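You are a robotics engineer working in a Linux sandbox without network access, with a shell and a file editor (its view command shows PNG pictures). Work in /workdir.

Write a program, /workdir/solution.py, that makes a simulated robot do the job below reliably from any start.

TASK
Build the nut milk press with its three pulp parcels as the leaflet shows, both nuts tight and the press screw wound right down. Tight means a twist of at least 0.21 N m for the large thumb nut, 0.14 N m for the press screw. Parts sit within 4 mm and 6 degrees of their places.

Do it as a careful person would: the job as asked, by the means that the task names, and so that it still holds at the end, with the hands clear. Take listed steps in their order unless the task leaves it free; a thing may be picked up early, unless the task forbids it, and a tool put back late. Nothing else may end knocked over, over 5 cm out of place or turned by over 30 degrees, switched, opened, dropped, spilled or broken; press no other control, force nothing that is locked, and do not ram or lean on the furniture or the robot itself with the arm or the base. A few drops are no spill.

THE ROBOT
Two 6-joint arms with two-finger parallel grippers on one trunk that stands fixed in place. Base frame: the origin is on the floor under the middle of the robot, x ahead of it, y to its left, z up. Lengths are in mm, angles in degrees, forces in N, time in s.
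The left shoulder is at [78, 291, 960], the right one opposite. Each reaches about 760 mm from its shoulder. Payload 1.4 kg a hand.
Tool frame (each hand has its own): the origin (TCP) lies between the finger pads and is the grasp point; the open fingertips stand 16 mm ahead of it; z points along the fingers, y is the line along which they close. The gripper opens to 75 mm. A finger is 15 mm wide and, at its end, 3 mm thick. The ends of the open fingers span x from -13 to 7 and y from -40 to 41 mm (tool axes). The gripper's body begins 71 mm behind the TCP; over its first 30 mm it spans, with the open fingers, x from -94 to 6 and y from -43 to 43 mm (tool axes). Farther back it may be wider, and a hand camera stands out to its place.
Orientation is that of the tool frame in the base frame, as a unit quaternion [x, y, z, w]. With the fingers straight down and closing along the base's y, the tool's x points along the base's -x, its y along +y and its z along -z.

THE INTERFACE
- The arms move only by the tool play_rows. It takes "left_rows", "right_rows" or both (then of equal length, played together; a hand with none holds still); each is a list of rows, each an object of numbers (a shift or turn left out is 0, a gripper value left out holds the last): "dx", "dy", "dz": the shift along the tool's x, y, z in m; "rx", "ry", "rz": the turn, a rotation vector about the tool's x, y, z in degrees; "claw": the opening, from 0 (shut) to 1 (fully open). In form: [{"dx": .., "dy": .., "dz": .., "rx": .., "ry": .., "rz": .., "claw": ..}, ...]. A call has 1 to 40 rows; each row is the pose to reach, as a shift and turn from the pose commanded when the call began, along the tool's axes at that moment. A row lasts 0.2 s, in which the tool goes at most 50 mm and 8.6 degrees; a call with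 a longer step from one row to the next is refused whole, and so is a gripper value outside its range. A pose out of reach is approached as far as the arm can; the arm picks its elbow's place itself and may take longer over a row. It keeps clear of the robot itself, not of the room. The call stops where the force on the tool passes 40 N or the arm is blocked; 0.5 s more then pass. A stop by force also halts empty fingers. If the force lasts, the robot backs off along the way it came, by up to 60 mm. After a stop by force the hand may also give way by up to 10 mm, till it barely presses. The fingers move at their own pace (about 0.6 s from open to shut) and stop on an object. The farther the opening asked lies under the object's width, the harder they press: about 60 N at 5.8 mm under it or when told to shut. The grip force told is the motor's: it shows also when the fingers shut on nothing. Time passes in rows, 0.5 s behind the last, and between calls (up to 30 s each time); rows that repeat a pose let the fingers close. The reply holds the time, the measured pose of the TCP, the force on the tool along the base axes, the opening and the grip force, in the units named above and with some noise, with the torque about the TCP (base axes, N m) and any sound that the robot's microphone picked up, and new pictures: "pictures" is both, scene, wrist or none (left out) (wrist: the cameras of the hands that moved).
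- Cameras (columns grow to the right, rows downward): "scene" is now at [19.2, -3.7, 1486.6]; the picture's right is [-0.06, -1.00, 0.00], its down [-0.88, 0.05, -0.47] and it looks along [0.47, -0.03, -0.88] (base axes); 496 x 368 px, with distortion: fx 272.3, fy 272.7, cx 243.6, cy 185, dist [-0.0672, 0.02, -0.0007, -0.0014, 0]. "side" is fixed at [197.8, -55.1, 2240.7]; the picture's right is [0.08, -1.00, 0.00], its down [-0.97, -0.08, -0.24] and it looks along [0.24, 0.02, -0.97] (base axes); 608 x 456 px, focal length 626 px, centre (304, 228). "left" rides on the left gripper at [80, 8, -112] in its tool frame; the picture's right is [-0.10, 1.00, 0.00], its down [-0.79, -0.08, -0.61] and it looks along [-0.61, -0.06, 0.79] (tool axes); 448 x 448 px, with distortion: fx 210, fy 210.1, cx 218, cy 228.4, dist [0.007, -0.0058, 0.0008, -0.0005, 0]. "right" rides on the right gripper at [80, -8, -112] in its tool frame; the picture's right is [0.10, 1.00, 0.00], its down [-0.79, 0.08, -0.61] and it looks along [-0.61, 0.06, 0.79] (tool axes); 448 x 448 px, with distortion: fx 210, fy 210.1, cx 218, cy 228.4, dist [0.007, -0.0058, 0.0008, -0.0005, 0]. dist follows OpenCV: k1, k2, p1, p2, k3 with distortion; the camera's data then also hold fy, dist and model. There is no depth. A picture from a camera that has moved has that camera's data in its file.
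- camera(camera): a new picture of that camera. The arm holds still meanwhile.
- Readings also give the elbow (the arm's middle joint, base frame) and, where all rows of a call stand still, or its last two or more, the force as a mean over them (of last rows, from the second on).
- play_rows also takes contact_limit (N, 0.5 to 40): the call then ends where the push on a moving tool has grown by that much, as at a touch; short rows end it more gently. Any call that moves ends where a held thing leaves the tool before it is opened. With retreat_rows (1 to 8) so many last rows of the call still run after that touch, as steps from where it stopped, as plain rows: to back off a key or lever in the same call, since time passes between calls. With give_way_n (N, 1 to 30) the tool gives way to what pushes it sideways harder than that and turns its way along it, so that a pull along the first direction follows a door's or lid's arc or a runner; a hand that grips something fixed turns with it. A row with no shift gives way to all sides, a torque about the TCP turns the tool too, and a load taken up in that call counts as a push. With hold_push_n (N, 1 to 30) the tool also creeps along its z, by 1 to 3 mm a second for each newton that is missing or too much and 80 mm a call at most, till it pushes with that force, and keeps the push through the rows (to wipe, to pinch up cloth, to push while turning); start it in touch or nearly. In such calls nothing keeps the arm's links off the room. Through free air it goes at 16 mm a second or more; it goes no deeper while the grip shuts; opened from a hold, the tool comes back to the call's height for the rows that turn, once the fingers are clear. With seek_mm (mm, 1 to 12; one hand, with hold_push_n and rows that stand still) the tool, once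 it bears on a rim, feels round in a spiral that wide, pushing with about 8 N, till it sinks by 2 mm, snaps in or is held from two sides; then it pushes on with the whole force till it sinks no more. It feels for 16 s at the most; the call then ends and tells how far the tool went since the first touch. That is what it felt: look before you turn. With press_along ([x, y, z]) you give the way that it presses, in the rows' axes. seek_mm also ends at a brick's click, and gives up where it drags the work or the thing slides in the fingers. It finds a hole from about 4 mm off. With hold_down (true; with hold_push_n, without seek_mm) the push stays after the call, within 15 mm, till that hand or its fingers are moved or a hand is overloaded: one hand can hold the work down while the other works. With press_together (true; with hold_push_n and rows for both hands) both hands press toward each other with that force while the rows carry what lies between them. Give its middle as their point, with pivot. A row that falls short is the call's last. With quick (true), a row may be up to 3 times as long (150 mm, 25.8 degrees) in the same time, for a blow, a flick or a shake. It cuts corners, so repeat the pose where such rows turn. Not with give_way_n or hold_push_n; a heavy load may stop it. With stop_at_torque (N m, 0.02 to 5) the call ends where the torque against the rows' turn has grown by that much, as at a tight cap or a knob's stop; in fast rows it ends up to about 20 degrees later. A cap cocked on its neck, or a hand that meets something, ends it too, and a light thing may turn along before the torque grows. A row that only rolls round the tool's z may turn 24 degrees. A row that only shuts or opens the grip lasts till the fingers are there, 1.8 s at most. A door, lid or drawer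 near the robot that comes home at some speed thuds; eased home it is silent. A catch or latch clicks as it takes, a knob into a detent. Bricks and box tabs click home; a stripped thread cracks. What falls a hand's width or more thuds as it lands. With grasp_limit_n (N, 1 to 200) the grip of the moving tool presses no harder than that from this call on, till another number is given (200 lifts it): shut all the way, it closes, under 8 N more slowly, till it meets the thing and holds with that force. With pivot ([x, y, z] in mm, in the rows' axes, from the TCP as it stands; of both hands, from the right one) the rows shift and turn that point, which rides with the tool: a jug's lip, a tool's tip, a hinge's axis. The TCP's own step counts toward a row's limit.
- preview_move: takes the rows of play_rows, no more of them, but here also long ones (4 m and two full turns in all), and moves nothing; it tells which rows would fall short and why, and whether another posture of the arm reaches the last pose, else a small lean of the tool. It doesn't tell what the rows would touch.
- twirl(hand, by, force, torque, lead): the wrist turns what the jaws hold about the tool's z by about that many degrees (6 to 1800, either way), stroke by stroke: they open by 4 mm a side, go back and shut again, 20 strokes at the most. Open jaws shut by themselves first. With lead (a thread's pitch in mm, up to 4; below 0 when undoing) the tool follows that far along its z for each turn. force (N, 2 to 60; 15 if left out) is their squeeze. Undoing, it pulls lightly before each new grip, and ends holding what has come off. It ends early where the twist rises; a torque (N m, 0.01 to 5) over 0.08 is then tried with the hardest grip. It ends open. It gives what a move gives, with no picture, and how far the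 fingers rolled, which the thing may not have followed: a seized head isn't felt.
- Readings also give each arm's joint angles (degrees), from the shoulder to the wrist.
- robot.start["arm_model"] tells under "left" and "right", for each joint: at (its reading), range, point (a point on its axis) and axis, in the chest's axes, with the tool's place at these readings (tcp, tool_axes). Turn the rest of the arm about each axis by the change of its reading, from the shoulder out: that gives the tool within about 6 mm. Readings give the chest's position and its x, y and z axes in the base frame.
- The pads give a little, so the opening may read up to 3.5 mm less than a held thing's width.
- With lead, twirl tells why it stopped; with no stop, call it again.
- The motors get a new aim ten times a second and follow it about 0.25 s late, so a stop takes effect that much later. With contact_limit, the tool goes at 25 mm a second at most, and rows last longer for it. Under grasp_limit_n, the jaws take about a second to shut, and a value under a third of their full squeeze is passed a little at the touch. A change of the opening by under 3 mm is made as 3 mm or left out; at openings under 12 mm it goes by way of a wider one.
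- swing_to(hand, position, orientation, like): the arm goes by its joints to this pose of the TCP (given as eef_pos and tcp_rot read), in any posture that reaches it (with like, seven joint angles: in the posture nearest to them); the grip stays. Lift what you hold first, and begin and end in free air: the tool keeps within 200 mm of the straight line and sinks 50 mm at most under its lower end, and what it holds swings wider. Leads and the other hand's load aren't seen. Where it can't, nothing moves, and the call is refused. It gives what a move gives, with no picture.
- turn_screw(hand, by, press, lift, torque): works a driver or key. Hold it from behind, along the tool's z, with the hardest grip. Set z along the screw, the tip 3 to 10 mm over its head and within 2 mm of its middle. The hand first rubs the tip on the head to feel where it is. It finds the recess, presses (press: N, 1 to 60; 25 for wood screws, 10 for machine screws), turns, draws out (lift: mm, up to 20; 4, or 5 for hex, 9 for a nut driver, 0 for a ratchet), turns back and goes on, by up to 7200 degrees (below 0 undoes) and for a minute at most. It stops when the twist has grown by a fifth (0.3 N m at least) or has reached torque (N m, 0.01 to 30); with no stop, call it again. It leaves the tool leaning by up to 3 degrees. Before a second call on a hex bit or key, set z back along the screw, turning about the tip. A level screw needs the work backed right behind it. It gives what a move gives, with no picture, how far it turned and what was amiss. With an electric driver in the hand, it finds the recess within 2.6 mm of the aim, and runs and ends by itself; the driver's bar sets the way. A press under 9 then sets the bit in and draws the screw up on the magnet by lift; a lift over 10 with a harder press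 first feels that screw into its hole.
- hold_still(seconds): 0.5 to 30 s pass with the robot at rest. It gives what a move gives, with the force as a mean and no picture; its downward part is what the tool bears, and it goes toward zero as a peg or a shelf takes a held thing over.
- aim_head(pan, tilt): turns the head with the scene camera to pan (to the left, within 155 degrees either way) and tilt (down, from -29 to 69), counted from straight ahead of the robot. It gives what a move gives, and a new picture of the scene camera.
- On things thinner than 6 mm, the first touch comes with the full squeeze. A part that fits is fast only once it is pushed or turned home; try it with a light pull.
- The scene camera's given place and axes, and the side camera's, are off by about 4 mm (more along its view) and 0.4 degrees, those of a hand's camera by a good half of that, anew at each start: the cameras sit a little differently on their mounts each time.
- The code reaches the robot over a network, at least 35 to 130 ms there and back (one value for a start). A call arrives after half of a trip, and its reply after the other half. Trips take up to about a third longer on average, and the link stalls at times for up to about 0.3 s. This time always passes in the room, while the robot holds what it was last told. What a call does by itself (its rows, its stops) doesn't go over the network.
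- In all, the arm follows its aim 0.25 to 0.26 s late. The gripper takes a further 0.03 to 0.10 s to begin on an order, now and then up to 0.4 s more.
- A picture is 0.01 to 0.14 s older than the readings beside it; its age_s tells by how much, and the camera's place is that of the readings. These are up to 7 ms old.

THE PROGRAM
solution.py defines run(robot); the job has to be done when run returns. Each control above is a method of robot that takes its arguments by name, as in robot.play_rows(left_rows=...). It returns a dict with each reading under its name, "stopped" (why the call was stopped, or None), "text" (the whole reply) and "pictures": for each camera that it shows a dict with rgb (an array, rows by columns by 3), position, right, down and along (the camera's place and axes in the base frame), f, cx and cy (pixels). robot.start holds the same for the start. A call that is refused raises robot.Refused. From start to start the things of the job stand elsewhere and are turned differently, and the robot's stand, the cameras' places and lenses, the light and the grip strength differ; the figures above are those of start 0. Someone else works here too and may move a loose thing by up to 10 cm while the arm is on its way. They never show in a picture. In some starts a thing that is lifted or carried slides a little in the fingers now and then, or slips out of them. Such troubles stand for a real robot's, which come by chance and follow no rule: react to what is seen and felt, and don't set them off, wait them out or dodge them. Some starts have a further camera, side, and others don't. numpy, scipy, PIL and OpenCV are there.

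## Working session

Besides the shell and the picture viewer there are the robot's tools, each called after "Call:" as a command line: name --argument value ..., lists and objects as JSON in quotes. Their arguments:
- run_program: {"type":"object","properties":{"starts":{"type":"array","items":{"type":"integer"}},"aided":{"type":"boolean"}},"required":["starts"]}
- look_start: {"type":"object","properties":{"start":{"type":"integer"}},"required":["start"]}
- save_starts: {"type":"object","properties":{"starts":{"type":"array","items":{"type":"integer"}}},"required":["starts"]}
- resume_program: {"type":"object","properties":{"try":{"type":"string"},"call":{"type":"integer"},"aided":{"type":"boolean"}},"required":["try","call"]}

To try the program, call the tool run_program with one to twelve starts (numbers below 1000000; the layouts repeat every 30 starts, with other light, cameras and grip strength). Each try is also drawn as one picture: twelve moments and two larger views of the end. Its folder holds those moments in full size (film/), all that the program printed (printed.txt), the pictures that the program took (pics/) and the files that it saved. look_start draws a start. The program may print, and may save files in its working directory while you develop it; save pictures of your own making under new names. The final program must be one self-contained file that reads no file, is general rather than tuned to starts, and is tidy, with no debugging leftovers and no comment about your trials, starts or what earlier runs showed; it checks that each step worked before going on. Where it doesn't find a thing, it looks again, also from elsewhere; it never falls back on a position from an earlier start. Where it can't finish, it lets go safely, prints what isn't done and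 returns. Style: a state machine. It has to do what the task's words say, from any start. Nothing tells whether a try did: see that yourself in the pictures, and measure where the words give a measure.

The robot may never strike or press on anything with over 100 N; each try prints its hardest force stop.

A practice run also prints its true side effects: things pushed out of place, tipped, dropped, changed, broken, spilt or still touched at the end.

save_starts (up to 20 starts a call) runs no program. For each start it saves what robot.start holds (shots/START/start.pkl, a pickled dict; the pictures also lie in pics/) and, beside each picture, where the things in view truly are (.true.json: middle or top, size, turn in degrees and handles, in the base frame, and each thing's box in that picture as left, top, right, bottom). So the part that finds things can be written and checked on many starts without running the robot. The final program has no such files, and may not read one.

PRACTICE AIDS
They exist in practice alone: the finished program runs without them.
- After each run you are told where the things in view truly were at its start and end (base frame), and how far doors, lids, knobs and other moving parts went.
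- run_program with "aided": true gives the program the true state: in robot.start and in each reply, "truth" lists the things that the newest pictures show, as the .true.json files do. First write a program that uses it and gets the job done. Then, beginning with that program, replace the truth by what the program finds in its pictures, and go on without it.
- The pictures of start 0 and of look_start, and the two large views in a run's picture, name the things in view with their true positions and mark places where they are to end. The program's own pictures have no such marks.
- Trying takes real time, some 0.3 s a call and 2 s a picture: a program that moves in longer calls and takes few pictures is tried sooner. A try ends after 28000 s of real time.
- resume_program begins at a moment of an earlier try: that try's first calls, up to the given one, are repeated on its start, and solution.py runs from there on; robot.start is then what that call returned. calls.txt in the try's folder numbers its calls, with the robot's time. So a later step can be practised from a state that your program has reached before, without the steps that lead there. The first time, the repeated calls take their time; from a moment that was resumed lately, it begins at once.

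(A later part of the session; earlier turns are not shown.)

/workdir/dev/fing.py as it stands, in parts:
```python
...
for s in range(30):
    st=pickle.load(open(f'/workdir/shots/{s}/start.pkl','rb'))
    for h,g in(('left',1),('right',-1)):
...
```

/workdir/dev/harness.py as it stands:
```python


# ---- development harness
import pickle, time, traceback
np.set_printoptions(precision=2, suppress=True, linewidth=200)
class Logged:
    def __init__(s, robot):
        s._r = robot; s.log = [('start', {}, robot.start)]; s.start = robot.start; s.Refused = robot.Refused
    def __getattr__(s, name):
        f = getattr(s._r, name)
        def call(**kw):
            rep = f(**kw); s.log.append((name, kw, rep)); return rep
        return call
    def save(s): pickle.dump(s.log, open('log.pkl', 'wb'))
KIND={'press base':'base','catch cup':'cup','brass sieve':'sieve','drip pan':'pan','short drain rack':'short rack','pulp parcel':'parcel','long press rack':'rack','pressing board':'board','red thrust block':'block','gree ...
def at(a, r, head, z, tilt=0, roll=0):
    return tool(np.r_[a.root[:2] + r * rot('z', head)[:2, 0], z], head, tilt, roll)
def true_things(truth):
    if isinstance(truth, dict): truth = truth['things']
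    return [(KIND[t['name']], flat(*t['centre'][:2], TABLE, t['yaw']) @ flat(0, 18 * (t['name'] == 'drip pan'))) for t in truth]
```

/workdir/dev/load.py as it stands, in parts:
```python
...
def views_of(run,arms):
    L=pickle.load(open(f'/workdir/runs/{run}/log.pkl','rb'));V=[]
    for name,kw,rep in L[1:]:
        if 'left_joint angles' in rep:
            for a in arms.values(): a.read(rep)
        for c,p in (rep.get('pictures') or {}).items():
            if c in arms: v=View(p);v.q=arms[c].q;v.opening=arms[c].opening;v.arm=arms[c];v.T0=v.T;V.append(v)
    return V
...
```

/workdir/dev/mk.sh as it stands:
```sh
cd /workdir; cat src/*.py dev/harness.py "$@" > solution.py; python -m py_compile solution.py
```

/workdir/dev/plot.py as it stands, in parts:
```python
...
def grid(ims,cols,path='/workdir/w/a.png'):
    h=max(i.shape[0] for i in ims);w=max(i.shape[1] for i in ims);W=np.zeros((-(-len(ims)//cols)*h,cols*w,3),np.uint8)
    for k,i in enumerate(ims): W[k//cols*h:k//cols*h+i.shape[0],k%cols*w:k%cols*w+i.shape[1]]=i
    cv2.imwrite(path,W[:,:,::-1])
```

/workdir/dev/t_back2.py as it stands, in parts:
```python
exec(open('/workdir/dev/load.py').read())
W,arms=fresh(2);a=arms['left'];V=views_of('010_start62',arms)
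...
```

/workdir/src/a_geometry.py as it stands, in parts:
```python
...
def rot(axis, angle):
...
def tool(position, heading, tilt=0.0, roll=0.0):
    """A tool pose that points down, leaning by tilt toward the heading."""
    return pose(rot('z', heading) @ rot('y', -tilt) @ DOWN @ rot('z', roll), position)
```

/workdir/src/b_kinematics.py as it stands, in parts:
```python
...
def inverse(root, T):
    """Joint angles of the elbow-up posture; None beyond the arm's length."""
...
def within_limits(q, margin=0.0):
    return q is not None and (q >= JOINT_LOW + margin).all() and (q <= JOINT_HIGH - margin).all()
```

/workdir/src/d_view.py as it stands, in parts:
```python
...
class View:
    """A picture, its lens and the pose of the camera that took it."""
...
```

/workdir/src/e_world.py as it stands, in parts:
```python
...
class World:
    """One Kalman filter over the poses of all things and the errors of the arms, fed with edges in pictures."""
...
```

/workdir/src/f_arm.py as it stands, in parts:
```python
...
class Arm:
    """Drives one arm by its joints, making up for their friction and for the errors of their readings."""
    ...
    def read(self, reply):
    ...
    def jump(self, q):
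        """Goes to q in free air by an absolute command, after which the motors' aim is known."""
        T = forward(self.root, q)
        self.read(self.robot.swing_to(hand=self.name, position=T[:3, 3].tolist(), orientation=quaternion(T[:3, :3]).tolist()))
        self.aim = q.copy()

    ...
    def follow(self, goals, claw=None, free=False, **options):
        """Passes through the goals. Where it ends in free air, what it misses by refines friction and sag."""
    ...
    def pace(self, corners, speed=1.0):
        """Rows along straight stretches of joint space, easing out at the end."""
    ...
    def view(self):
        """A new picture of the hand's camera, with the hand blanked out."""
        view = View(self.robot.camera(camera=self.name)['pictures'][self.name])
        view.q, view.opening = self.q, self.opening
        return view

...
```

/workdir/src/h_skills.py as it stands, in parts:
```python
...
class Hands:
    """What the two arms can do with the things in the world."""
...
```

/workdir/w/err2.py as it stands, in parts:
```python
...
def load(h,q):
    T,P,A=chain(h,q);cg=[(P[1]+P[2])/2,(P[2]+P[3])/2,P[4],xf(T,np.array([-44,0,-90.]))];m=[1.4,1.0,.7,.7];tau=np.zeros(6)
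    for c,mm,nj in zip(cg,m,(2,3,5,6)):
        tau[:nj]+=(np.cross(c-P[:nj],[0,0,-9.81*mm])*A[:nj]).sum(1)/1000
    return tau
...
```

Call:
run_program --starts '[62]'

```text
start 62: the program ran to its end; ended at 69 s after 47 calls; force stops 0; side effects: none; picture: runs/011_start62/film.png
truly, at the start (base frame, mm): press base middle [437.0, 300.0, 846.0], turned -99.0 degrees; catch cup middle [256.0, 125.0, 758.0], turned 0.0 degrees; brass sieve middle [227.0, 7.0, 752.0], turned -123.0 degrees; drip pan middle [538.0, 78.0, 748.0], turned -90.0 degrees; short drain rack middle [706.0, 18.0, 745.0], turned 17.0 degrees; pulp parcel middle [362.0, 115.0, 748.0], turned 13.0 degrees; long press rack middle [381.0, 622.0, 744.0], turned 93.0 degrees; pulp parcel middle [385.0, 31.0, 748.0], turned 2.0 degrees; long press rack middle [464.0, 566.0, 744.0], turned -90.0 degrees; pulp parcel middle [326.0, -162.0, 748.0], turned -92.0 degrees; pressing board middle [566.0, 580.0, 748.0], turned 86.0 degrees; red thrust block middle [193.0, 517.0, 748.0], turned -39.0 degrees; green cross bar middle [281.0, 640.0, 747.0], turned 95.0 degrees; steel collar middle [455.0, -86.0, 744.0], turned 76.0 degrees; steel collar middle [394.0, -63.0, 744.0], turned 132.0 degrees; large thumb nut middle [299.0, -14.0, 747.0], turned -95.0 degrees
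truly, at the end (base frame, mm): press base middle [437.0, 300.0, 846.0], turned -99.0 degrees; catch cup middle [375.0, 309.0, 772.0], turned 36.0 degrees; brass sieve middle [255.0, 71.0, 752.0], turned -119.0 degrees; drip pan middle [538.0, 78.0, 748.0], turned -90.0 degrees; short drain rack middle [706.0, 18.0, 745.0], turned 17.0 degrees; pulp parcel middle [362.0, 115.0, 748.0], turned 13.0 degrees; long press rack middle [381.0, 622.0, 744.0], turned 93.0 degrees; pulp parcel middle [385.0, 31.0, 748.0], turned 2.0 degrees; long press rack middle [464.0, 566.0, 744.0], turned -90.0 degrees; pulp parcel middle [326.0, -162.0, 748.0], turned -92.0 degrees; pressing board middle [566.0, 580.0, 748.0], turned 86.0 degrees; red thrust block middle [193.0, 517.0, 748.0], turned -39.0 degrees; green cross bar middle [281.0, 640.0, 747.0], turned 95.0 degrees; steel collar middle [455.0, -86.0, 744.0], turned 76.0 degrees; steel collar middle [394.0, -63.0, 744.0], turned 132.0 degrees; large thumb nut middle [299.0, -14.0, 747.0], turned -95.0 degrees
base [436.39 298.62] -98.72753150977121
cup [251.27 126.22] -0.0007197907903854546
sieve [222.47   4.91] 7.3129747226754805e-06
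pan [557.76  84.87] -91.46714816577577
short rack [705.64  14.94] 14.971866227801572
parcel [360.66 112.78] 11.461948367318618
rack [381.34 622.22] 93.39780619231931
parcel [382.5   39.23] -0.19079848072817698
rack [464.55 564.69] -89.61459152986316
parcel [ 324.03 -166.7 ] -93.77349521219153
board [566.04 578.47] 85.9720564162471
block [190.22 517.16] 7.348993189147721e-05
bar [280.75 640.7 ] 94.6733335456974
collar [461.86 -88.5 ] 3.41778018602252e-05
collar [393.84 -68.34] -1.210033826851845e-05
nut [303.34 -16.36] 0.00011698882552259646
holder [307.8 347.4] -2.3698309103419105e-05
screw [239.54 330.55] -0.00023137039685511873
nut [252.06 -92.38] -1.5472779213781193e-05
cup tilt 8 hold 0 0 t 32.1
   at grasp [-1.19  0.54 -0.22  0.02  0.05 -0.03]
   closed 59.1 0.0
   lifted 0.5672770373325395 [ 0.55  0.3   0.67  0.24 -1.26  0.  ] z 41.53488546843312
   hover 0.6187082426739265 [ 1.61  0.7   8.68 -0.05 -0.37  0.11]
     miss 1.39 [ 0.    0.88  0.   -0.27 -0.12  0.  ]
     miss 1.20 [ 0.    0.91  0.   -0.23 -0.12  0.  ]
     miss 0.87 [ 0.    0.92  0.   -0.16 -0.12  0.  ]
     miss 0.47 [ 0.    0.93  0.    0.05 -0.12  0.  ]
     miss 0.30 [ 0.    0.93  0.    0.05 -0.05  0.  ]
     miss 0.38 [0.   0.89 0.   0.08 0.01 0.  ]
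   lowered [-1.63 -0.32  1.89 -0.41  0.5   0.08] lip 4
   down [-2.33 -0.35  0.7  -0.02  0.52 -0.13] [0.1, 2.0, 8.4]
   seen 0.6655223111788235 [-1.84 -0.33  1.13  0.04  0.54  0.02]
   left 0.7403462716122995 [-2.75 -0.08  2.13  0.4  -0.39  0.04]
sieve tilt 0 hold 0 0 t 63.9
Traceback (most recent call last):
  File "solution.py", line 1149, in run
    seat(H, a, W.of_kind('sieve')[0], SEAT['sieve'], [12], 40)
    ~~~~^^^^^^^^^^^^^^^^^^^^^^^^^^^^^^^^^^^^^^^^^^^^^^^^^^^^^^
  File "solution.py", line 1127, in seat
    H.pick(a, thing, grasp, start)
    ~~~~~~^^^^^^^^^^^^^^^^^^^^^^^^
  File "solution.py", line 1029, in pick
    raise Trouble(f'the {thing.kind} is not where it was')
<run_path>.Trouble: the sieve is not where it was
```

```bash
cd /workdir && cat > dev/t_x.py <<'EOF'
exec(open('/workdir/dev/load.py').read())
ims=[]
for s in range(30):
    st=pickle.load(open(f'/workdir/shots/{s}/start.pkl','rb'))
    im=st['pictures']['left']['rgb'][:330]
    im=cv2.resize(im,None,fx=.72,fy=.72,interpolation=cv2.INTER_AREA).copy();cv2.putText(im,str(s),(4,18),0,.6,(255,255,0),2);ims.append(im)
grid(ims,6)
EOF
python dev/t_x.py
```

```text
(no output)
```

View /workdir/w/a.png

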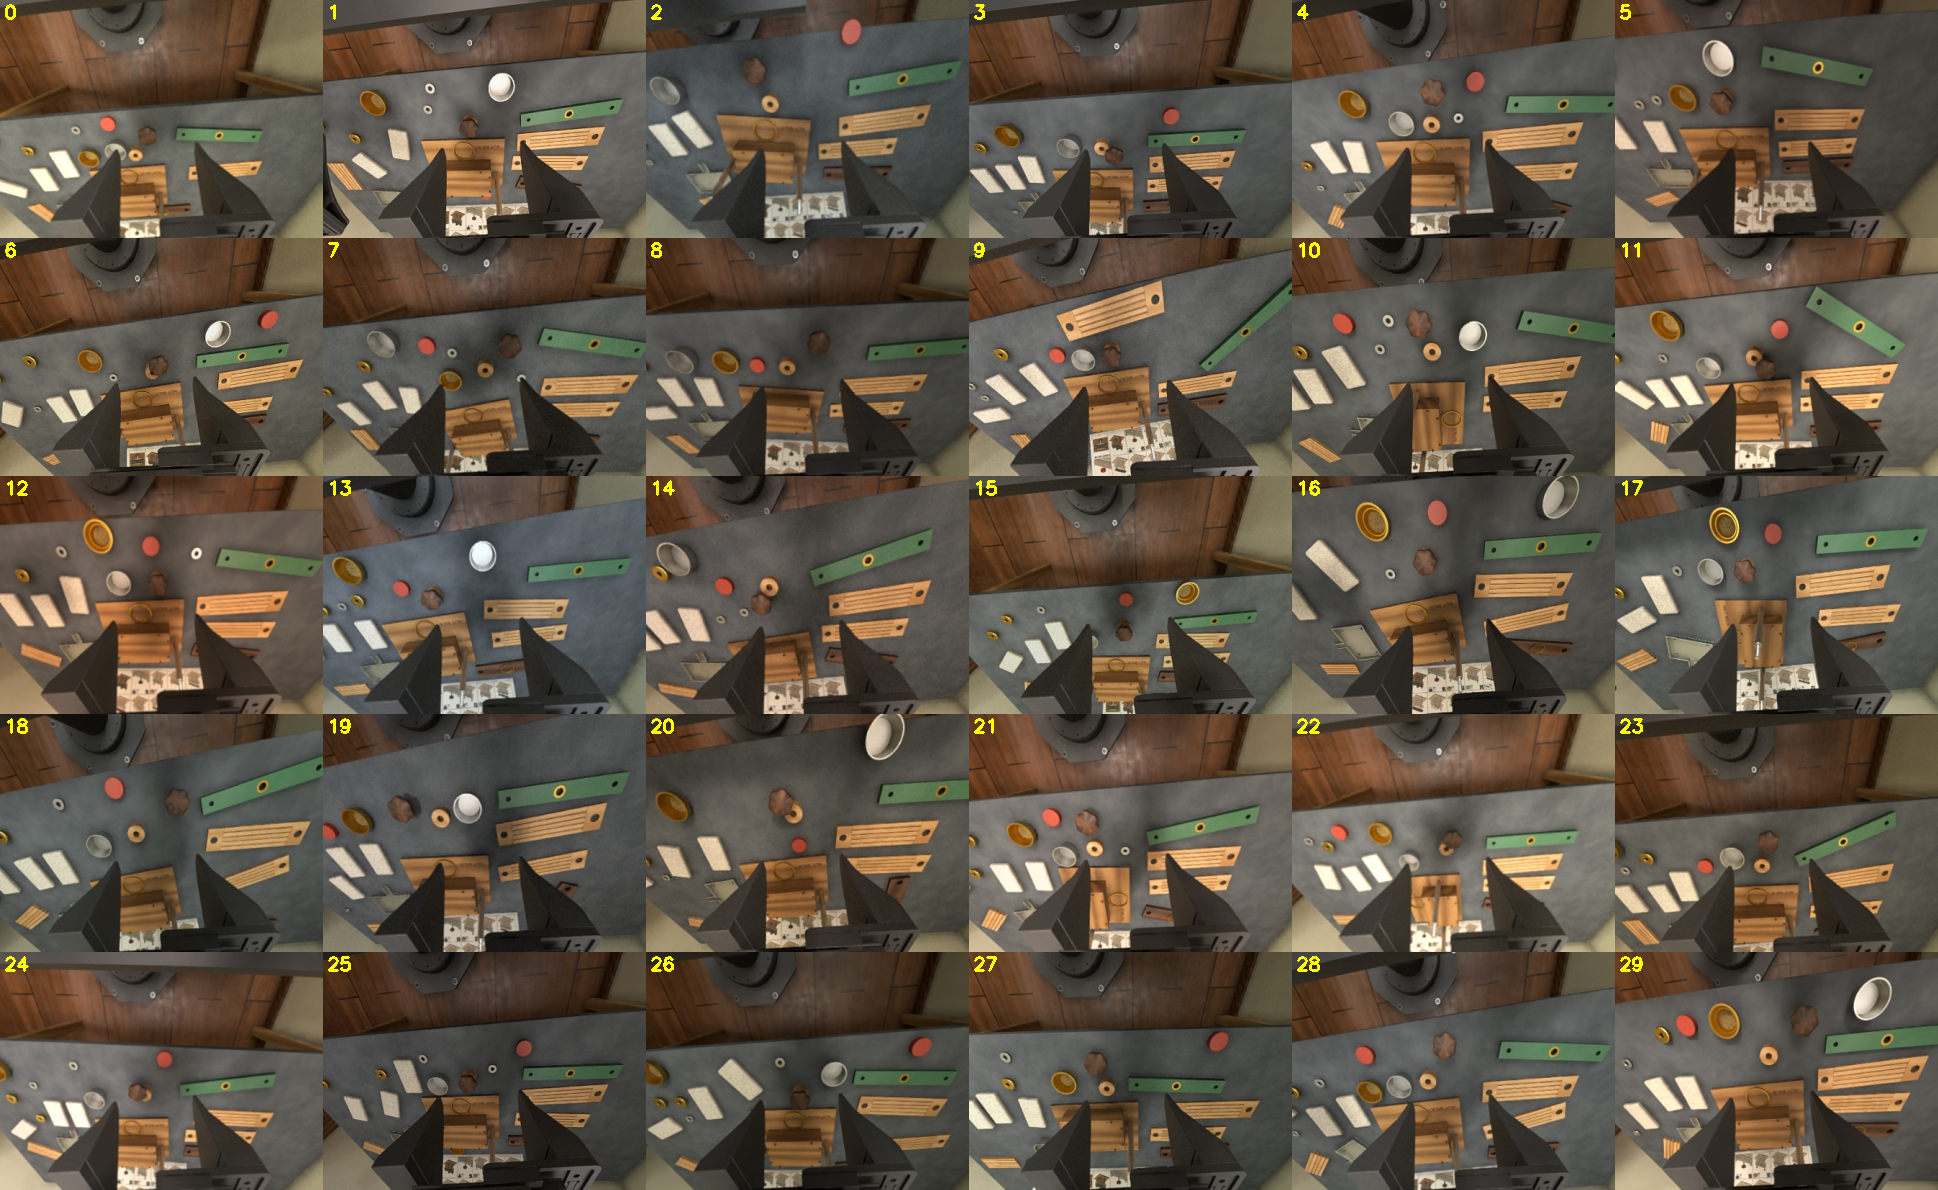

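```bash
cd /workdir && df -h . | tail -1 && cat > dev/t_collect.py <<'EOF'
SURVEY = [(230, 45, 985, 0, -20), (230, 0, 985, 0, 0), (260, -42, 985, 0, 20), (440, -28, 1030, 22, 0), (440, 5, 1030, 22, -15), (440, 38, 1030, 22, 15)]
def run(robot):
    R = Logged(robot)
    try:
        H = Hands(R)
        for a in (H.right, H.left):
            a.jump(inverse(a.root, at(a, 230, a.q[0], 1030, 10)))
            a.follow(a.pace([a.q, inverse(a.root, at(a, 230, 75 * a.side, 1030, 10))]), free=True)
        R.aim_head(pan=12, tilt=55)
        for a in (H.left, H.right):
            for r, head, z, tilt, roll in SURVEY:
                a.follow(a.pace([a.q, inverse(a.root, at(a, r, head * a.side + 14 * (a.side < 0), z, tilt, roll * a.side))]), free=True); a.view()
            a.follow(a.pace([a.q, inverse(a.root, at(a, 230, 75 * a.side, 1030, 10))]), free=True)
    except Exception: traceback.print_exc()
    R.save()
EOF
cat > dev/t_x.py <<'EOF'
exec(open('/workdir/dev/load.py').read())
root=np.array([60,300,960.])
for r, head, z, tilt, roll in [(230, 45, 985, 0, -20), (230, 0, 985, 0, 0), (260, -42, 985, 0, 20), (440, -28, 1030, 22, 0), (440, 5, 1030, 22, -15), (440, 38, 1030, 22, 15)]:
    q=inverse(root,tool(np.r_[root[:2] + r * rot('z', head)[:2, 0], z], head, tilt, roll));print(q,within_limits(q,1))
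EOF
python dev/t_x.py; sh dev/mk.sh dev/t_collect.py
```

```text
/dev/vda        252G  1.8G   80G   3% /
[ 48.17  -0.1  103.57  76.53   0.   -16.83] True
[  0.     0.38 103.08  76.54   0.     0.  ] True
[-44.86   6.42  96.67  76.91   0.    17.14] True
[-28.    29.93  55.22  72.85   0.    -0.  ] True
[  6.56  29.5   56.03  72.49  -0.59 -13.55] True
[36.44 29.5  56.03 72.49  0.59 13.55] True
```

Call:
run_program --starts '[33,35,38,39,40,45,46,47,48,50,55,57]'

```text
start 33: the program ran to its end; ended at 52 s after 31 calls; force stops 0; side effects: none; picture: runs/012_start33/film.png
truly, at the start (base frame, mm): press base middle [581.0, 43.0, 846.0], turned -92.0 degrees; catch cup middle [394.0, 10.0, 758.0], turned 37.0 degrees; brass sieve middle [359.0, -137.0, 752.0], turned 86.0 degrees; drip pan middle [638.0, -172.0, 748.0], turned -90.0 degrees; short drain rack middle [432.0, -381.0, 745.0], turned 9.0 degrees; pulp parcel middle [475.0, -132.0, 748.0], turned -6.0 degrees; long press rack middle [474.0, 328.0, 744.0], turned -88.0 degrees; pulp parcel middle [501.0, -211.0, 748.0], turned -1.0 degrees; long press rack middle [561.0, 323.0, 744.0], turned 91.0 degrees; pulp parcel middle [511.0, -295.0, 748.0], turned 1.0 degrees; pressing board middle [661.0, 310.0, 748.0], turned -87.0 degrees; red thrust block middle [337.0, 260.0, 748.0], turned 13.0 degrees; green cross bar middle [398.0, 325.0, 747.0], turned -90.0 degrees; steel collar middle [678.0, -295.0, 744.0], turned -18.0 degrees; steel collar middle [767.0, -211.0, 744.0], turned -88.0 degrees; large thumb nut middle [391.0, -238.0, 747.0], turned -85.0 degrees
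truly, at the end (base frame, mm): press base middle [581.0, 43.0, 846.0], turned -92.0 degrees; catch cup middle [394.0, 10.0, 758.0], turned 37.0 degrees; brass sieve middle [359.0, -137.0, 752.0], turned 86.0 degrees; drip pan middle [638.0, -172.0, 748.0], turned -90.0 degrees; short drain rack middle [432.0, -381.0, 745.0], turned 9.0 degrees; pulp parcel middle [475.0, -132.0, 748.0], turned -6.0 degrees; long press rack middle [474.0, 328.0, 744.0], turned -88.0 degrees; pulp parcel middle [501.0, -211.0, 748.0], turned -1.0 degrees; long press rack middle [561.0, 323.0, 744.0], turned 91.0 degrees; pulp parcel middle [511.0, -295.0, 748.0], turned 1.0 degrees; pressing board middle [661.0, 310.0, 748.0], turned -87.0 degrees; red thrust block middle [337.0, 260.0, 748.0], turned 13.0 degrees; green cross bar middle [398.0, 325.0, 747.0], turned -90.0 degrees; steel collar middle [678.0, -295.0, 744.0], turned -18.0 degrees; steel collar middle [767.0, -211.0, 744.0], turned -88.0 degrees; large thumb nut middle [391.0, -238.0, 747.0], turned -85.0 degrees

start 35: the program ran to its end; ended at 48 s after 31 calls; force stops 0; side effects: none; picture: runs/012_start35/film.png
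truly, at the start (base frame, mm): press base middle [531.0, 159.0, 846.0], turned -93.0 degrees; catch cup middle [280.0, 204.0, 758.0], turned -21.0 degrees; brass sieve middle [347.0, 98.0, 752.0], turned 59.0 degrees; drip pan middle [594.0, -62.0, 748.0], turned -97.0 degrees; short drain rack middle [736.0, -178.0, 745.0], turned -71.0 degrees; pulp parcel middle [450.0, -16.0, 748.0], turned -6.0 degrees; long press rack middle [431.0, 414.0, 744.0], turned -94.0 degrees; pulp parcel middle [429.0, -128.0, 748.0], turned -4.0 degrees; long press rack middle [521.0, 422.0, 744.0], turned -91.0 degrees; pulp parcel middle [454.0, -262.0, 748.0], turned -30.0 degrees; pressing board middle [597.0, 434.0, 748.0], turned -91.0 degrees; red thrust block middle [277.0, -45.0, 748.0], turned -72.0 degrees; green cross bar middle [311.0, 398.0, 747.0], turned -103.0 degrees; steel collar middle [352.0, 26.0, 744.0], turned 62.0 degrees; steel collar middle [359.0, -22.0, 744.0], turned 120.0 degrees; large thumb nut middle [296.0, -163.0, 747.0], turned -82.0 degrees
truly, at the end (base frame, mm): press base middle [531.0, 159.0, 846.0], turned -93.0 degrees; catch cup middle [280.0, 204.0, 758.0], turned -21.0 degrees; brass sieve middle [347.0, 98.0, 752.0], turned 59.0 degrees; drip pan middle [594.0, -62.0, 748.0], turned -97.0 degrees; short drain rack middle [736.0, -178.0, 745.0], turned -71.0 degrees; pulp parcel middle [450.0, -16.0, 748.0], turned -6.0 degrees; long press rack middle [431.0, 414.0, 744.0], turned -94.0 degrees; pulp parcel middle [429.0, -128.0, 748.0], turned -4.0 degrees; long press rack middle [521.0, 422.0, 744.0], turned -91.0 degrees; pulp parcel middle [454.0, -262.0, 748.0], turned -30.0 degrees; pressing board middle [597.0, 434.0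, 748.0], turned -91.0 degrees; red thrust block middle [277.0, -45.0, 748.0], turned -72.0 degrees; green cross bar middle [311.0, 398.0, 747.0], turned -103.0 degrees; steel collar middle [352.0, 26.0, 744.0], turned 62.0 degrees; steel collar middle [359.0, -22.0, 744.0], turned 120.0 degrees; large thumb nut middle [296.0, -163.0, 747.0], turned -82.0 degrees

start 38: the program ran to its end; ended at 50 s after 31 calls; force stops 0; side effects: none; picture: runs/012_start38/film.png
truly, at the start (base frame, mm): press base middle [574.0, 53.0, 846.0], turned 83.0 degrees; catch cup middle [374.0, -148.0, 758.0], turned 106.0 degrees; brass sieve middle [386.0, -54.0, 752.0], turned -95.0 degrees; drip pan middle [633.0, -199.0, 748.0], turned -88.0 degrees; short drain rack middle [749.0, -372.0, 745.0], turned -171.0 degrees; pulp parcel middle [484.0, -141.0, 748.0], turned -5.0 degrees; long press rack middle [481.0, 343.0, 744.0], turned -88.0 degrees; pulp parcel middle [480.0, -235.0, 748.0], turned -1.0 degrees; long press rack middle [575.0, 322.0, 744.0], turned -89.0 degrees; pulp parcel middle [559.0, -345.0, 748.0], turned 94.0 degrees; pressing board middle [664.0, 380.0, 748.0], turned -87.0 degrees; red thrust block middle [402.0, 16.0, 748.0], turned -93.0 degrees; green cross bar middle [378.0, 398.0, 747.0], turned -87.0 degrees; steel collar middle [339.0, -273.0, 744.0], turned 140.0 degrees; steel collar middle [749.0, -280.0, 744.0], turned -58.0 degrees; large thumb nut middle [393.0, -276.0, 747.0], turned -67.0 degrees
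truly, at the end (base frame, mm): press base middle [574.0, 53.0, 846.0], turned 83.0 degrees; catch cup middle [374.0, -148.0, 758.0], turned 106.0 degrees; brass sieve middle [386.0, -54.0, 752.0], turned -95.0 degrees; drip pan middle [633.0, -199.0, 748.0], turned -88.0 degrees; short drain rack middle [749.0, -372.0, 745.0], turned -171.0 degrees; pulp parcel middle [484.0, -141.0, 748.0], turned -5.0 degrees; long press rack middle [481.0, 343.0, 744.0], turned -88.0 degrees; pulp parcel middle [480.0, -235.0, 748.0], turned -1.0 degrees; long press rack middle [575.0, 322.0, 744.0], turned -89.0 degrees; pulp parcel middle [559.0, -345.0, 748.0], turned 94.0 degrees; pressing board middle [664.0, 380.0, 748.0], turned -87.0 degrees; red thrust block middle [402.0, 16.0, 748.0], turned -93.0 degrees; green cross bar middle [378.0, 398.0, 747.0], turned -87.0 degrees; steel collar middle [339.0, -273.0, 744.0], turned 140.0 degrees; steel collar middle [749.0, -280.0, 744.0], turned -58.0 degrees; large thumb nut middle [393.0, -276.0, 747.0], turned -67.0 degrees

start 39: the program ran to its end; ended at 48 s after 31 calls; force stops 0; side effects: none; picture: runs/012_start39/film.png
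truly, at the start (base frame, mm): press base middle [510.0, 203.0, 846.0], turned -92.0 degrees; catch cup middle [356.0, 170.0, 758.0], turned -90.0 degrees; brass sieve middle [361.0, -253.0, 752.0], turned 117.0 degrees; drip pan middle [659.0, -44.0, 748.0], turned -69.0 degrees; short drain rack middle [671.0, -201.0, 745.0], turned 173.0 degrees; pulp parcel middle [401.0, 21.0, 748.0], turned 11.0 degrees; long press rack middle [277.0, 257.0, 744.0], turned 95.0 degrees; pulp parcel middle [413.0, -88.0, 748.0], turned 10.0 degrees; long press rack middle [513.0, 465.0, 744.0], turned -90.0 degrees; pulp parcel middle [493.0, -202.0, 748.0], turned -89.0 degrees; pressing board middle [598.0, 460.0, 748.0], turned -90.0 degrees; red thrust block middle [341.0, 104.0, 748.0], turned -10.0 degrees; green cross bar middle [372.0, 561.0, 747.0], turned 134.0 degrees; steel collar middle [427.0, -174.0, 744.0], turned 143.0 degrees; steel collar middle [381.0, -178.0, 744.0], turned -88.0 degrees; large thumb nut middle [312.0, -25.0, 747.0], turned -22.0 degrees
truly, at the end (base frame, mm): press base middle [510.0, 203.0, 846.0], turned -92.0 degrees; catch cup middle [356.0, 170.0, 758.0], turned -90.0 degrees; brass sieve middle [361.0, -253.0, 752.0], turned 117.0 degrees; drip pan middle [659.0, -44.0, 748.0], turned -69.0 degrees; short drain rack middle [671.0, -201.0, 745.0], turned 173.0 degrees; pulp parcel middle [401.0, 21.0, 748.0], turned 11.0 degrees; long press rack middle [277.0, 257.0, 744.0], turned 95.0 degrees; pulp parcel middle [413.0, -88.0, 748.0], turned 10.0 degrees; long press rack middle [513.0, 465.0, 744.0], turned -90.0 degrees; pulp parcel middle [493.0, -202.0, 748.0], turned -89.0 degrees; pressing board middle [598.0, 460.0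, 748.0], turned -90.0 degrees; red thrust block middle [341.0, 104.0, 748.0], turned -10.0 degrees; green cross bar middle [372.0, 561.0, 747.0], turned 134.0 degrees; steel collar middle [427.0, -174.0, 744.0], turned 143.0 degrees; steel collar middle [381.0, -178.0, 744.0], turned -88.0 degrees; large thumb nut middle [312.0, -25.0, 747.0], turned -22.0 degrees

start 40: the program ran to its end; ended at 52 s after 31 calls; force stops 0; side effects: none; picture: runs/012_start40/film.png
truly, at the start (base frame, mm): press base middle [556.0, 159.0, 846.0], turned 177.0 degrees; catch cup middle [329.0, 276.0, 758.0], turned -160.0 degrees; brass sieve middle [303.0, -302.0, 752.0], turned 57.0 degrees; drip pan middle [603.0, -38.0, 748.0], turned -10.0 degrees; short drain rack middle [674.0, -253.0, 745.0], turned -159.0 degrees; pulp parcel middle [384.0, -23.0, 748.0], turned 10.0 degrees; long press rack middle [430.0, 425.0, 744.0], turned -88.0 degrees; pulp parcel middle [426.0, -124.0, 748.0], turned -3.0 degrees; long press rack middle [521.0, 427.0, 744.0], turned -90.0 degrees; pulp parcel middle [441.0, -200.0, 748.0], turned 2.0 degrees; pressing board middle [647.0, 464.0, 748.0], turned -118.0 degrees; red thrust block middle [289.0, 19.0, 748.0], turned -60.0 degrees; green cross bar middle [334.0, 489.0, 747.0], turned -102.0 degrees; steel collar middle [292.0, 108.0, 744.0], turned -47.0 degrees; steel collar middle [346.0, 72.0, 744.0], turned -177.0 degrees; large thumb nut middle [337.0, -102.0, 747.0], turned -69.0 degrees
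truly, at the end (base frame, mm): press base middle [556.0, 159.0, 846.0], turned 177.0 degrees; catch cup middle [329.0, 276.0, 758.0], turned -160.0 degrees; brass sieve middle [303.0, -302.0, 752.0], turned 57.0 degrees; drip pan middle [603.0, -38.0, 748.0], turned -10.0 degrees; short drain rack middle [674.0, -253.0, 745.0], turned -159.0 degrees; pulp parcel middle [384.0, -23.0, 748.0], turned 10.0 degrees; long press rack middle [430.0, 425.0, 744.0], turned -88.0 degrees; pulp parcel middle [426.0, -124.0, 748.0], turned -3.0 degrees; long press rack middle [521.0, 427.0, 744.0], turned -90.0 degrees; pulp parcel middle [441.0, -200.0, 748.0], turned 2.0 degrees; pressing board middle [647.0, 464.0, 748.0], turned -118.0 degrees; red thrust block middle [289.0, 19.0, 748.0], turned -60.0 degrees; green cross bar middle [334.0, 489.0, 747.0], turned -102.0 degrees; steel collar middle [292.0, 108.0, 744.0], turned -47.0 degrees; steel collar middle [346.0, 72.0, 744.0], turned -177.0 degrees; large thumb nut middle [337.0, -102.0, 747.0], turned -69.0 degrees

start 45: the program ran to its end; ended at 49 s after 31 calls; force stops 0; side effects: none; picture: runs/012_start45/film.png
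truly, at the start (base frame, mm): press base middle [672.0, 96.0, 846.0], turned -93.0 degrees; catch cup middle [487.0, 31.0, 758.0], turned 125.0 degrees; brass sieve middle [363.0, 307.0, 752.0], turned -47.0 degrees; drip pan middle [687.0, -110.0, 748.0], turned 0.0 degrees; short drain rack middle [753.0, -274.0, 745.0], turned -24.0 degrees; pulp parcel middle [476.0, -65.0, 748.0], turned 4.0 degrees; long press rack middle [526.0, 352.0, 744.0], turned -93.0 degrees; pulp parcel middle [534.0, -154.0, 748.0], turned 0.0 degrees; long press rack middle [615.0, 383.0, 744.0], turned -90.0 degrees; pulp parcel middle [575.0, -272.0, 748.0], turned 135.0 degrees; pressing board middle [705.0, 371.0, 748.0], turned -96.0 degrees; red thrust block middle [371.0, 151.0, 748.0], turned -22.0 degrees; green cross bar middle [453.0, 402.0, 747.0], turned -88.0 degrees; steel collar middle [401.0, -337.0, 744.0], turned -82.0 degrees; steel collar middle [388.0, -89.0, 744.0], turned -116.0 degrees; large thumb nut middle [409.0, -196.0, 747.0], turned -105.0 degrees
truly, at the end (base frame, mm): press base middle [672.0, 96.0, 846.0], turned -93.0 degrees; catch cup middle [487.0, 31.0, 758.0], turned 125.0 degrees; brass sieve middle [363.0, 307.0, 752.0], turned -47.0 degrees; drip pan middle [687.0, -110.0, 748.0], turned 0.0 degrees; short drain rack middle [753.0, -274.0, 745.0], turned -24.0 degrees; pulp parcel middle [476.0, -65.0, 748.0], turned 4.0 degrees; long press rack middle [526.0, 352.0, 744.0], turned -93.0 degrees; pulp parcel middle [534.0, -154.0, 748.0], turned 0.0 degrees; long press rack middle [615.0, 383.0, 744.0], turned -90.0 degrees; pulp parcel middle [575.0, -272.0, 748.0], turned 135.0 degrees; pressing board middle [705.0, 371.0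, 748.0], turned -96.0 degrees; red thrust block middle [371.0, 151.0, 748.0], turned -22.0 degrees; green cross bar middle [453.0, 402.0, 747.0], turned -88.0 degrees; steel collar middle [401.0, -337.0, 744.0], turned -82.0 degrees; steel collar middle [388.0, -89.0, 744.0], turned -116.0 degrees; large thumb nut middle [409.0, -196.0, 747.0], turned -105.0 degrees

start 46: the program ran to its end; ended at 50 s after 31 calls; force stops 0; side effects: none; picture: runs/012_start46/film.png
truly, at the start (base frame, mm): press base middle [502.0, 147.0, 846.0], turned -81.0 degrees; catch cup middle [225.0, 426.0, 758.0], turned 33.0 degrees; brass sieve middle [239.0, 100.0, 752.0], turned 106.0 degrees; drip pan middle [540.0, -84.0, 748.0], turned 5.0 degrees; short drain rack middle [664.0, -196.0, 745.0], turned 86.0 degrees; pulp parcel middle [314.0, -22.0, 748.0], turned 26.0 degrees; long press rack middle [382.0, 410.0, 744.0], turned -92.0 degrees; pulp parcel middle [391.0, -167.0, 748.0], turned 0.0 degrees; long press rack middle [487.0, 445.0, 744.0], turned 102.0 degrees; pulp parcel middle [332.0, -296.0, 748.0], turned -10.0 degrees; pressing board middle [599.0, 514.0, 748.0], turned -98.0 degrees; red thrust block middle [233.0, 221.0, 748.0], turned -31.0 degrees; green cross bar middle [298.0, 429.0, 747.0], turned -90.0 degrees; steel collar middle [335.0, 99.0, 744.0], turned -69.0 degrees; steel collar middle [234.0, -208.0, 744.0], turned -158.0 degrees; large thumb nut middle [261.0, -108.0, 747.0], turned -108.0 degrees
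truly, at the end (base frame, mm): press base middle [502.0, 147.0, 846.0], turned -81.0 degrees; catch cup middle [225.0, 426.0, 758.0], turned 33.0 degrees; brass sieve middle [239.0, 100.0, 752.0], turned 106.0 degrees; drip pan middle [540.0, -84.0, 748.0], turned 5.0 degrees; short drain rack middle [664.0, -196.0, 745.0], turned 86.0 degrees; pulp parcel middle [314.0, -22.0, 748.0], turned 26.0 degrees; long press rack middle [382.0, 410.0, 744.0], turned -92.0 degrees; pulp parcel middle [391.0, -167.0, 748.0], turned 0.0 degrees; long press rack middle [487.0, 445.0, 744.0], turned 102.0 degrees; pulp parcel middle [332.0, -296.0, 748.0], turned -10.0 degrees; pressing board middle [599.0, 514.0, 748.0], turned -98.0 degrees; red thrust block middle [233.0, 221.0, 748.0], turned -31.0 degrees; green cross bar middle [298.0, 429.0, 747.0], turned -90.0 degrees; steel collar middle [335.0, 99.0, 744.0], turned -69.0 degrees; steel collar middle [234.0, -208.0, 744.0], turned -158.0 degrees; large thumb nut middle [261.0, -108.0, 747.0], turned -108.0 degrees

start 47: the program ran to its end; ended at 52 s after 31 calls; force stops 0; side effects: none; picture: runs/012_start47/film.png
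truly, at the start (base frame, mm): press base middle [503.0, 166.0, 846.0], turned -8.0 degrees; catch cup middle [299.0, 112.0, 758.0], turned -175.0 degrees; brass sieve middle [223.0, 166.0, 752.0], turned 85.0 degrees; drip pan middle [546.0, -59.0, 748.0], turned 67.0 degrees; short drain rack middle [548.0, -261.0, 745.0], turned 106.0 degrees; pulp parcel middle [342.0, -46.0, 748.0], turned -5.0 degrees; long press rack middle [370.0, 418.0, 744.0], turned -91.0 degrees; pulp parcel middle [400.0, -154.0, 748.0], turned 106.0 degrees; long press rack middle [476.0, 480.0, 744.0], turned -93.0 degrees; pulp parcel middle [379.0, -283.0, 748.0], turned -98.0 degrees; pressing board middle [589.0, 472.0, 748.0], turned 97.0 degrees; red thrust block middle [248.0, 260.0, 748.0], turned 82.0 degrees; green cross bar middle [289.0, 469.0, 747.0], turned -94.0 degrees; steel collar middle [291.0, 23.0, 744.0], turned 70.0 degrees; steel collar middle [288.0, -250.0, 744.0], turned 120.0 degrees; large thumb nut middle [319.0, -149.0, 747.0], turned -122.0 degrees
truly, at the end (base frame, mm): press base middle [503.0, 166.0, 846.0], turned -8.0 degrees; catch cup middle [299.0, 112.0, 758.0], turned -175.0 degrees; brass sieve middle [223.0, 166.0, 752.0], turned 85.0 degrees; drip pan middle [546.0, -59.0, 748.0], turned 67.0 degrees; short drain rack middle [548.0, -261.0, 745.0], turned 106.0 degrees; pulp parcel middle [342.0, -46.0, 748.0], turned -5.0 degrees; long press rack middle [370.0, 418.0, 744.0], turned -91.0 degrees; pulp parcel middle [400.0, -154.0, 748.0], turned 106.0 degrees; long press rack middle [476.0, 480.0, 744.0], turned -93.0 degrees; pulp parcel middle [379.0, -283.0, 748.0], turned -98.0 degrees; pressing board middle [589.0, 472.0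, 748.0], turned 97.0 degrees; red thrust block middle [248.0, 260.0, 748.0], turned 82.0 degrees; green cross bar middle [289.0, 469.0, 747.0], turned -94.0 degrees; steel collar middle [291.0, 23.0, 744.0], turned 70.0 degrees; steel collar middle [288.0, -250.0, 744.0], turned 120.0 degrees; large thumb nut middle [319.0, -149.0, 747.0], turned -122.0 degrees

start 48: the program ran to its end; ended at 50 s after 31 calls; force stops 0; side effects: none; picture: runs/012_start48/film.png
truly, at the start (base frame, mm): press base middle [565.0, 147.0, 846.0], turned -86.0 degrees; catch cup middle [366.0, 103.0, 758.0], turned 86.0 degrees; brass sieve middle [473.0, -307.0, 752.0], turned 40.0 degrees; drip pan middle [613.0, -64.0, 748.0], turned -89.0 degrees; short drain rack middle [592.0, -242.0, 745.0], turned 119.0 degrees; pulp parcel middle [421.0, -30.0, 748.0], turned 1.0 degrees; long press rack middle [415.0, 463.0, 744.0], turned -95.0 degrees; pulp parcel middle [426.0, -112.0, 748.0], turned 5.0 degrees; long press rack middle [540.0, 460.0, 744.0], turned -71.0 degrees; pulp parcel middle [425.0, -220.0, 748.0], turned 0.0 degrees; pressing board middle [763.0, 492.0, 748.0], turned -96.0 degrees; red thrust block middle [265.0, 168.0, 748.0], turned -175.0 degrees; green cross bar middle [307.0, 451.0, 747.0], turned -81.0 degrees; steel collar middle [288.0, -213.0, 744.0], turned 31.0 degrees; steel collar middle [274.0, 43.0, 744.0], turned 179.0 degrees; large thumb nut middle [314.0, -122.0, 747.0], turned -91.0 degrees
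truly, at the end (base frame, mm): press base middle [565.0, 147.0, 846.0], turned -86.0 degrees; catch cup middle [366.0, 103.0, 758.0], turned 86.0 degrees; brass sieve middle [473.0, -307.0, 752.0], turned 40.0 degrees; drip pan middle [613.0, -64.0, 748.0], turned -89.0 degrees; short drain rack middle [592.0, -242.0, 745.0], turned 119.0 degrees; pulp parcel middle [421.0, -30.0, 748.0], turned 1.0 degrees; long press rack middle [415.0, 463.0, 744.0], turned -95.0 degrees; pulp parcel middle [426.0, -112.0, 748.0], turned 5.0 degrees; long press rack middle [540.0, 460.0, 744.0], turned -71.0 degrees; pulp parcel middle [425.0, -220.0, 748.0], turned 0.0 degrees; pressing board middle [763.0, 492.0, 748.0], turned -96.0 degrees; red thrust block middle [265.0, 168.0, 748.0], turned -175.0 degrees; green cross bar middle [307.0, 451.0, 747.0], turned -81.0 degrees; steel collar middle [288.0, -213.0, 744.0], turned 31.0 degrees; steel collar middle [274.0, 43.0, 744.0], turned 179.0 degrees; large thumb nut middle [314.0, -122.0, 747.0], turned -91.0 degrees

start 50: the program ran to its end; ended at 51 s after 31 calls; force stops 0; side effects: none; picture: runs/012_start50/film.png
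truly, at the start (base frame, mm): press base middle [523.0, 93.0, 846.0], turned -88.0 degrees; catch cup middle [205.0, 295.0, 758.0], turned 30.0 degrees; brass sieve middle [267.0, -102.0, 752.0], turned 178.0 degrees; drip pan middle [552.0, -124.0, 748.0], turned 6.0 degrees; short drain rack middle [709.0, -280.0, 745.0], turned -116.0 degrees; pulp parcel middle [392.0, -79.0, 748.0], turned -5.0 degrees; long press rack middle [383.0, 347.0, 744.0], turned -92.0 degrees; pulp parcel middle [405.0, -199.0, 748.0], turned -15.0 degrees; long press rack middle [474.0, 370.0, 744.0], turned -93.0 degrees; pulp parcel middle [433.0, -359.0, 748.0], turned 17.0 degrees; pressing board middle [639.0, 434.0, 748.0], turned 3.0 degrees; red thrust block middle [386.0, 142.0, 748.0], turned -87.0 degrees; green cross bar middle [296.0, 433.0, 747.0], turned -92.0 degrees; steel collar middle [455.0, -269.0, 744.0], turned 72.0 degrees; steel collar middle [249.0, -180.0, 744.0], turned -175.0 degrees; large thumb nut middle [391.0, -283.0, 747.0], turned -69.0 degrees
truly, at the end (base frame, mm): press base middle [523.0, 93.0, 846.0], turned -88.0 degrees; catch cup middle [205.0, 295.0, 758.0], turned 30.0 degrees; brass sieve middle [267.0, -102.0, 752.0], turned 178.0 degrees; drip pan middle [552.0, -124.0, 748.0], turned 6.0 degrees; short drain rack middle [709.0, -280.0, 745.0], turned -116.0 degrees; pulp parcel middle [392.0, -79.0, 748.0], turned -5.0 degrees; long press rack middle [383.0, 347.0, 744.0], turned -92.0 degrees; pulp parcel middle [405.0, -199.0, 748.0], turned -15.0 degrees; long press rack middle [474.0, 370.0, 744.0], turned -93.0 degrees; pulp parcel middle [433.0, -359.0, 748.0], turned 17.0 degrees; pressing board middle [639.0, 434.0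, 748.0], turned 3.0 degrees; red thrust block middle [386.0, 142.0, 748.0], turned -87.0 degrees; green cross bar middle [296.0, 433.0, 747.0], turned -92.0 degrees; steel collar middle [455.0, -269.0, 744.0], turned 72.0 degrees; steel collar middle [249.0, -180.0, 744.0], turned -175.0 degrees; large thumb nut middle [391.0, -283.0, 747.0], turned -69.0 degrees

start 55: the program ran to its end; ended at 49 s after 31 calls; force stops 0; side effects: none; picture: runs/012_start55/film.png
truly, at the start (base frame, mm): press base middle [564.0, 200.0, 846.0], turned -90.0 degrees; catch cup middle [416.0, 155.0, 758.0], turned -89.0 degrees; brass sieve middle [716.0, 148.0, 752.0], turned -90.0 degrees; drip pan middle [663.0, -38.0, 748.0], turned -100.0 degrees; short drain rack middle [740.0, -221.0, 745.0], turned -131.0 degrees; pulp parcel middle [397.0, 69.0, 748.0], turned -2.0 degrees; long press rack middle [479.0, 496.0, 744.0], turned -88.0 degrees; pulp parcel middle [490.0, -34.0, 748.0], turned -21.0 degrees; long press rack middle [573.0, 486.0, 744.0], turned -93.0 degrees; pulp parcel middle [503.0, -167.0, 748.0], turned -18.0 degrees; pressing board middle [679.0, 467.0, 748.0], turned -91.0 degrees; red thrust block middle [339.0, 379.0, 748.0], turned 177.0 degrees; green cross bar middle [407.0, 499.0, 747.0], turned -91.0 degrees; steel collar middle [387.0, 304.0, 744.0], turned -55.0 degrees; steel collar middle [350.0, 126.0, 744.0], turned -19.0 degrees; large thumb nut middle [383.0, -8.0, 747.0], turned -109.0 degrees
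truly, at the end (base frame, mm): press base middle [564.0, 200.0, 846.0], turned -90.0 degrees; catch cup middle [416.0, 155.0, 758.0], turned -89.0 degrees; brass sieve middle [716.0, 148.0, 752.0], turned -90.0 degrees; drip pan middle [663.0, -38.0, 748.0], turned -100.0 degrees; short drain rack middle [740.0, -221.0, 745.0], turned -131.0 degrees; pulp parcel middle [397.0, 69.0, 748.0], turned -2.0 degrees; long press rack middle [479.0, 496.0, 744.0], turned -88.0 degrees; pulp parcel middle [490.0, -34.0, 748.0], turned -21.0 degrees; long press rack middle [573.0, 486.0, 744.0], turned -93.0 degrees; pulp parcel middle [503.0, -167.0, 748.0], turned -18.0 degrees; pressing board middle [679.0, 467.0, 748.0], turned -91.0 degrees; red thrust block middle [339.0, 379.0, 748.0], turned 177.0 degrees; green cross bar middle [407.0, 499.0, 747.0], turned -91.0 degrees; steel collar middle [387.0, 304.0, 744.0], turned -55.0 degrees; steel collar middle [350.0, 126.0, 744.0], turned -19.0 degrees; large thumb nut middle [383.0, -8.0, 747.0], turned -109.0 degrees

start 57: the program ran to its end; ended at 49 s after 31 calls; force stops 0; side effects: none; picture: runs/012_start57/film.png
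truly, at the start (base frame, mm): press base middle [554.0, 151.0, 846.0], turned 92.0 degrees; catch cup middle [613.0, -37.0, 758.0], turned -167.0 degrees; brass sieve middle [390.0, 90.0, 752.0], turned 122.0 degrees; drip pan middle [737.0, -80.0, 748.0], turned -93.0 degrees; short drain rack middle [723.0, -253.0, 745.0], turned 90.0 degrees; pulp parcel middle [488.0, -31.0, 748.0], turned -7.0 degrees; long press rack middle [487.0, 477.0, 744.0], turned -89.0 degrees; pulp parcel middle [470.0, -130.0, 748.0], turned 1.0 degrees; long press rack middle [579.0, 424.0, 744.0], turned -89.0 degrees; pulp parcel middle [491.0, -200.0, 748.0], turned 2.0 degrees; pressing board middle [665.0, 465.0, 748.0], turned 95.0 degrees; red thrust block middle [309.0, 428.0, 748.0], turned -76.0 degrees; green cross bar middle [406.0, 360.0, 747.0], turned -93.0 degrees; steel collar middle [537.0, -326.0, 744.0], turned 28.0 degrees; steel collar middle [332.0, -32.0, 744.0], turned -33.0 degrees; large thumb nut middle [394.0, -55.0, 747.0], turned -104.0 degrees
truly, at the end (base frame, mm): press base middle [554.0, 151.0, 846.0], turned 92.0 degrees; catch cup middle [613.0, -37.0, 758.0], turned -167.0 degrees; brass sieve middle [390.0, 90.0, 752.0], turned 122.0 degrees; drip pan middle [737.0, -80.0, 748.0], turned -93.0 degrees; short drain rack middle [723.0, -253.0, 745.0], turned 90.0 degrees; pulp parcel middle [488.0, -31.0, 748.0], turned -7.0 degrees; long press rack middle [487.0, 477.0, 744.0], turned -89.0 degrees; pulp parcel middle [470.0, -130.0, 748.0], turned 1.0 degrees; long press rack middle [579.0, 424.0, 744.0], turned -89.0 degrees; pulp parcel middle [491.0, -200.0, 748.0], turned 2.0 degrees; pressing board middle [665.0, 465.0, 748.0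], turned 95.0 degrees; red thrust block middle [309.0, 428.0, 748.0], turned -76.0 degrees; green cross bar middle [406.0, 360.0, 747.0], turned -93.0 degrees; steel collar middle [537.0, -326.0, 744.0], turned 28.0 degrees; steel collar middle [332.0, -32.0, 744.0], turned -33.0 degrees; large thumb nut middle [394.0, -55.0, 747.0], turned -104.0 degrees
```

```bash
cd /workdir && cat >> dev/load.py <<'EOF'
def survey_of(run):
    s=int(run.split('start')[1]);L=pickle.load(open(f'/workdir/runs/{run}/log.pkl','rb'))
    class R: start=L[0][2]
    W=World();arms={n:Arm(R,W,n) for n in('left','right')}
    for a in arms.values(): a.both=list(arms.values())
    head=[View(rep['pictures']['scene']) for n,kw,rep in L if n=='aim_head'];V=views_of(run,arms)
    return s,W,arms,head,V
RUNS=sorted(p.split('/')[-1] for p in glob.glob('/workdir/runs/012_*'))
EOF
cat > dev/t_x.py <<'EOF'
exec(open('/workdir/dev/load.py').read())
ims=[]
for run in RUNS:
    s,W,arms,head,V=survey_of(run)
    im=head[0].rgb[:290].copy();cv2.putText(im,str(s),(4,18),0,.6,(255,255,0),2);ims.append(im)
grid(ims,3)
EOF
python dev/t_x.py
```

```text
(no output)
```

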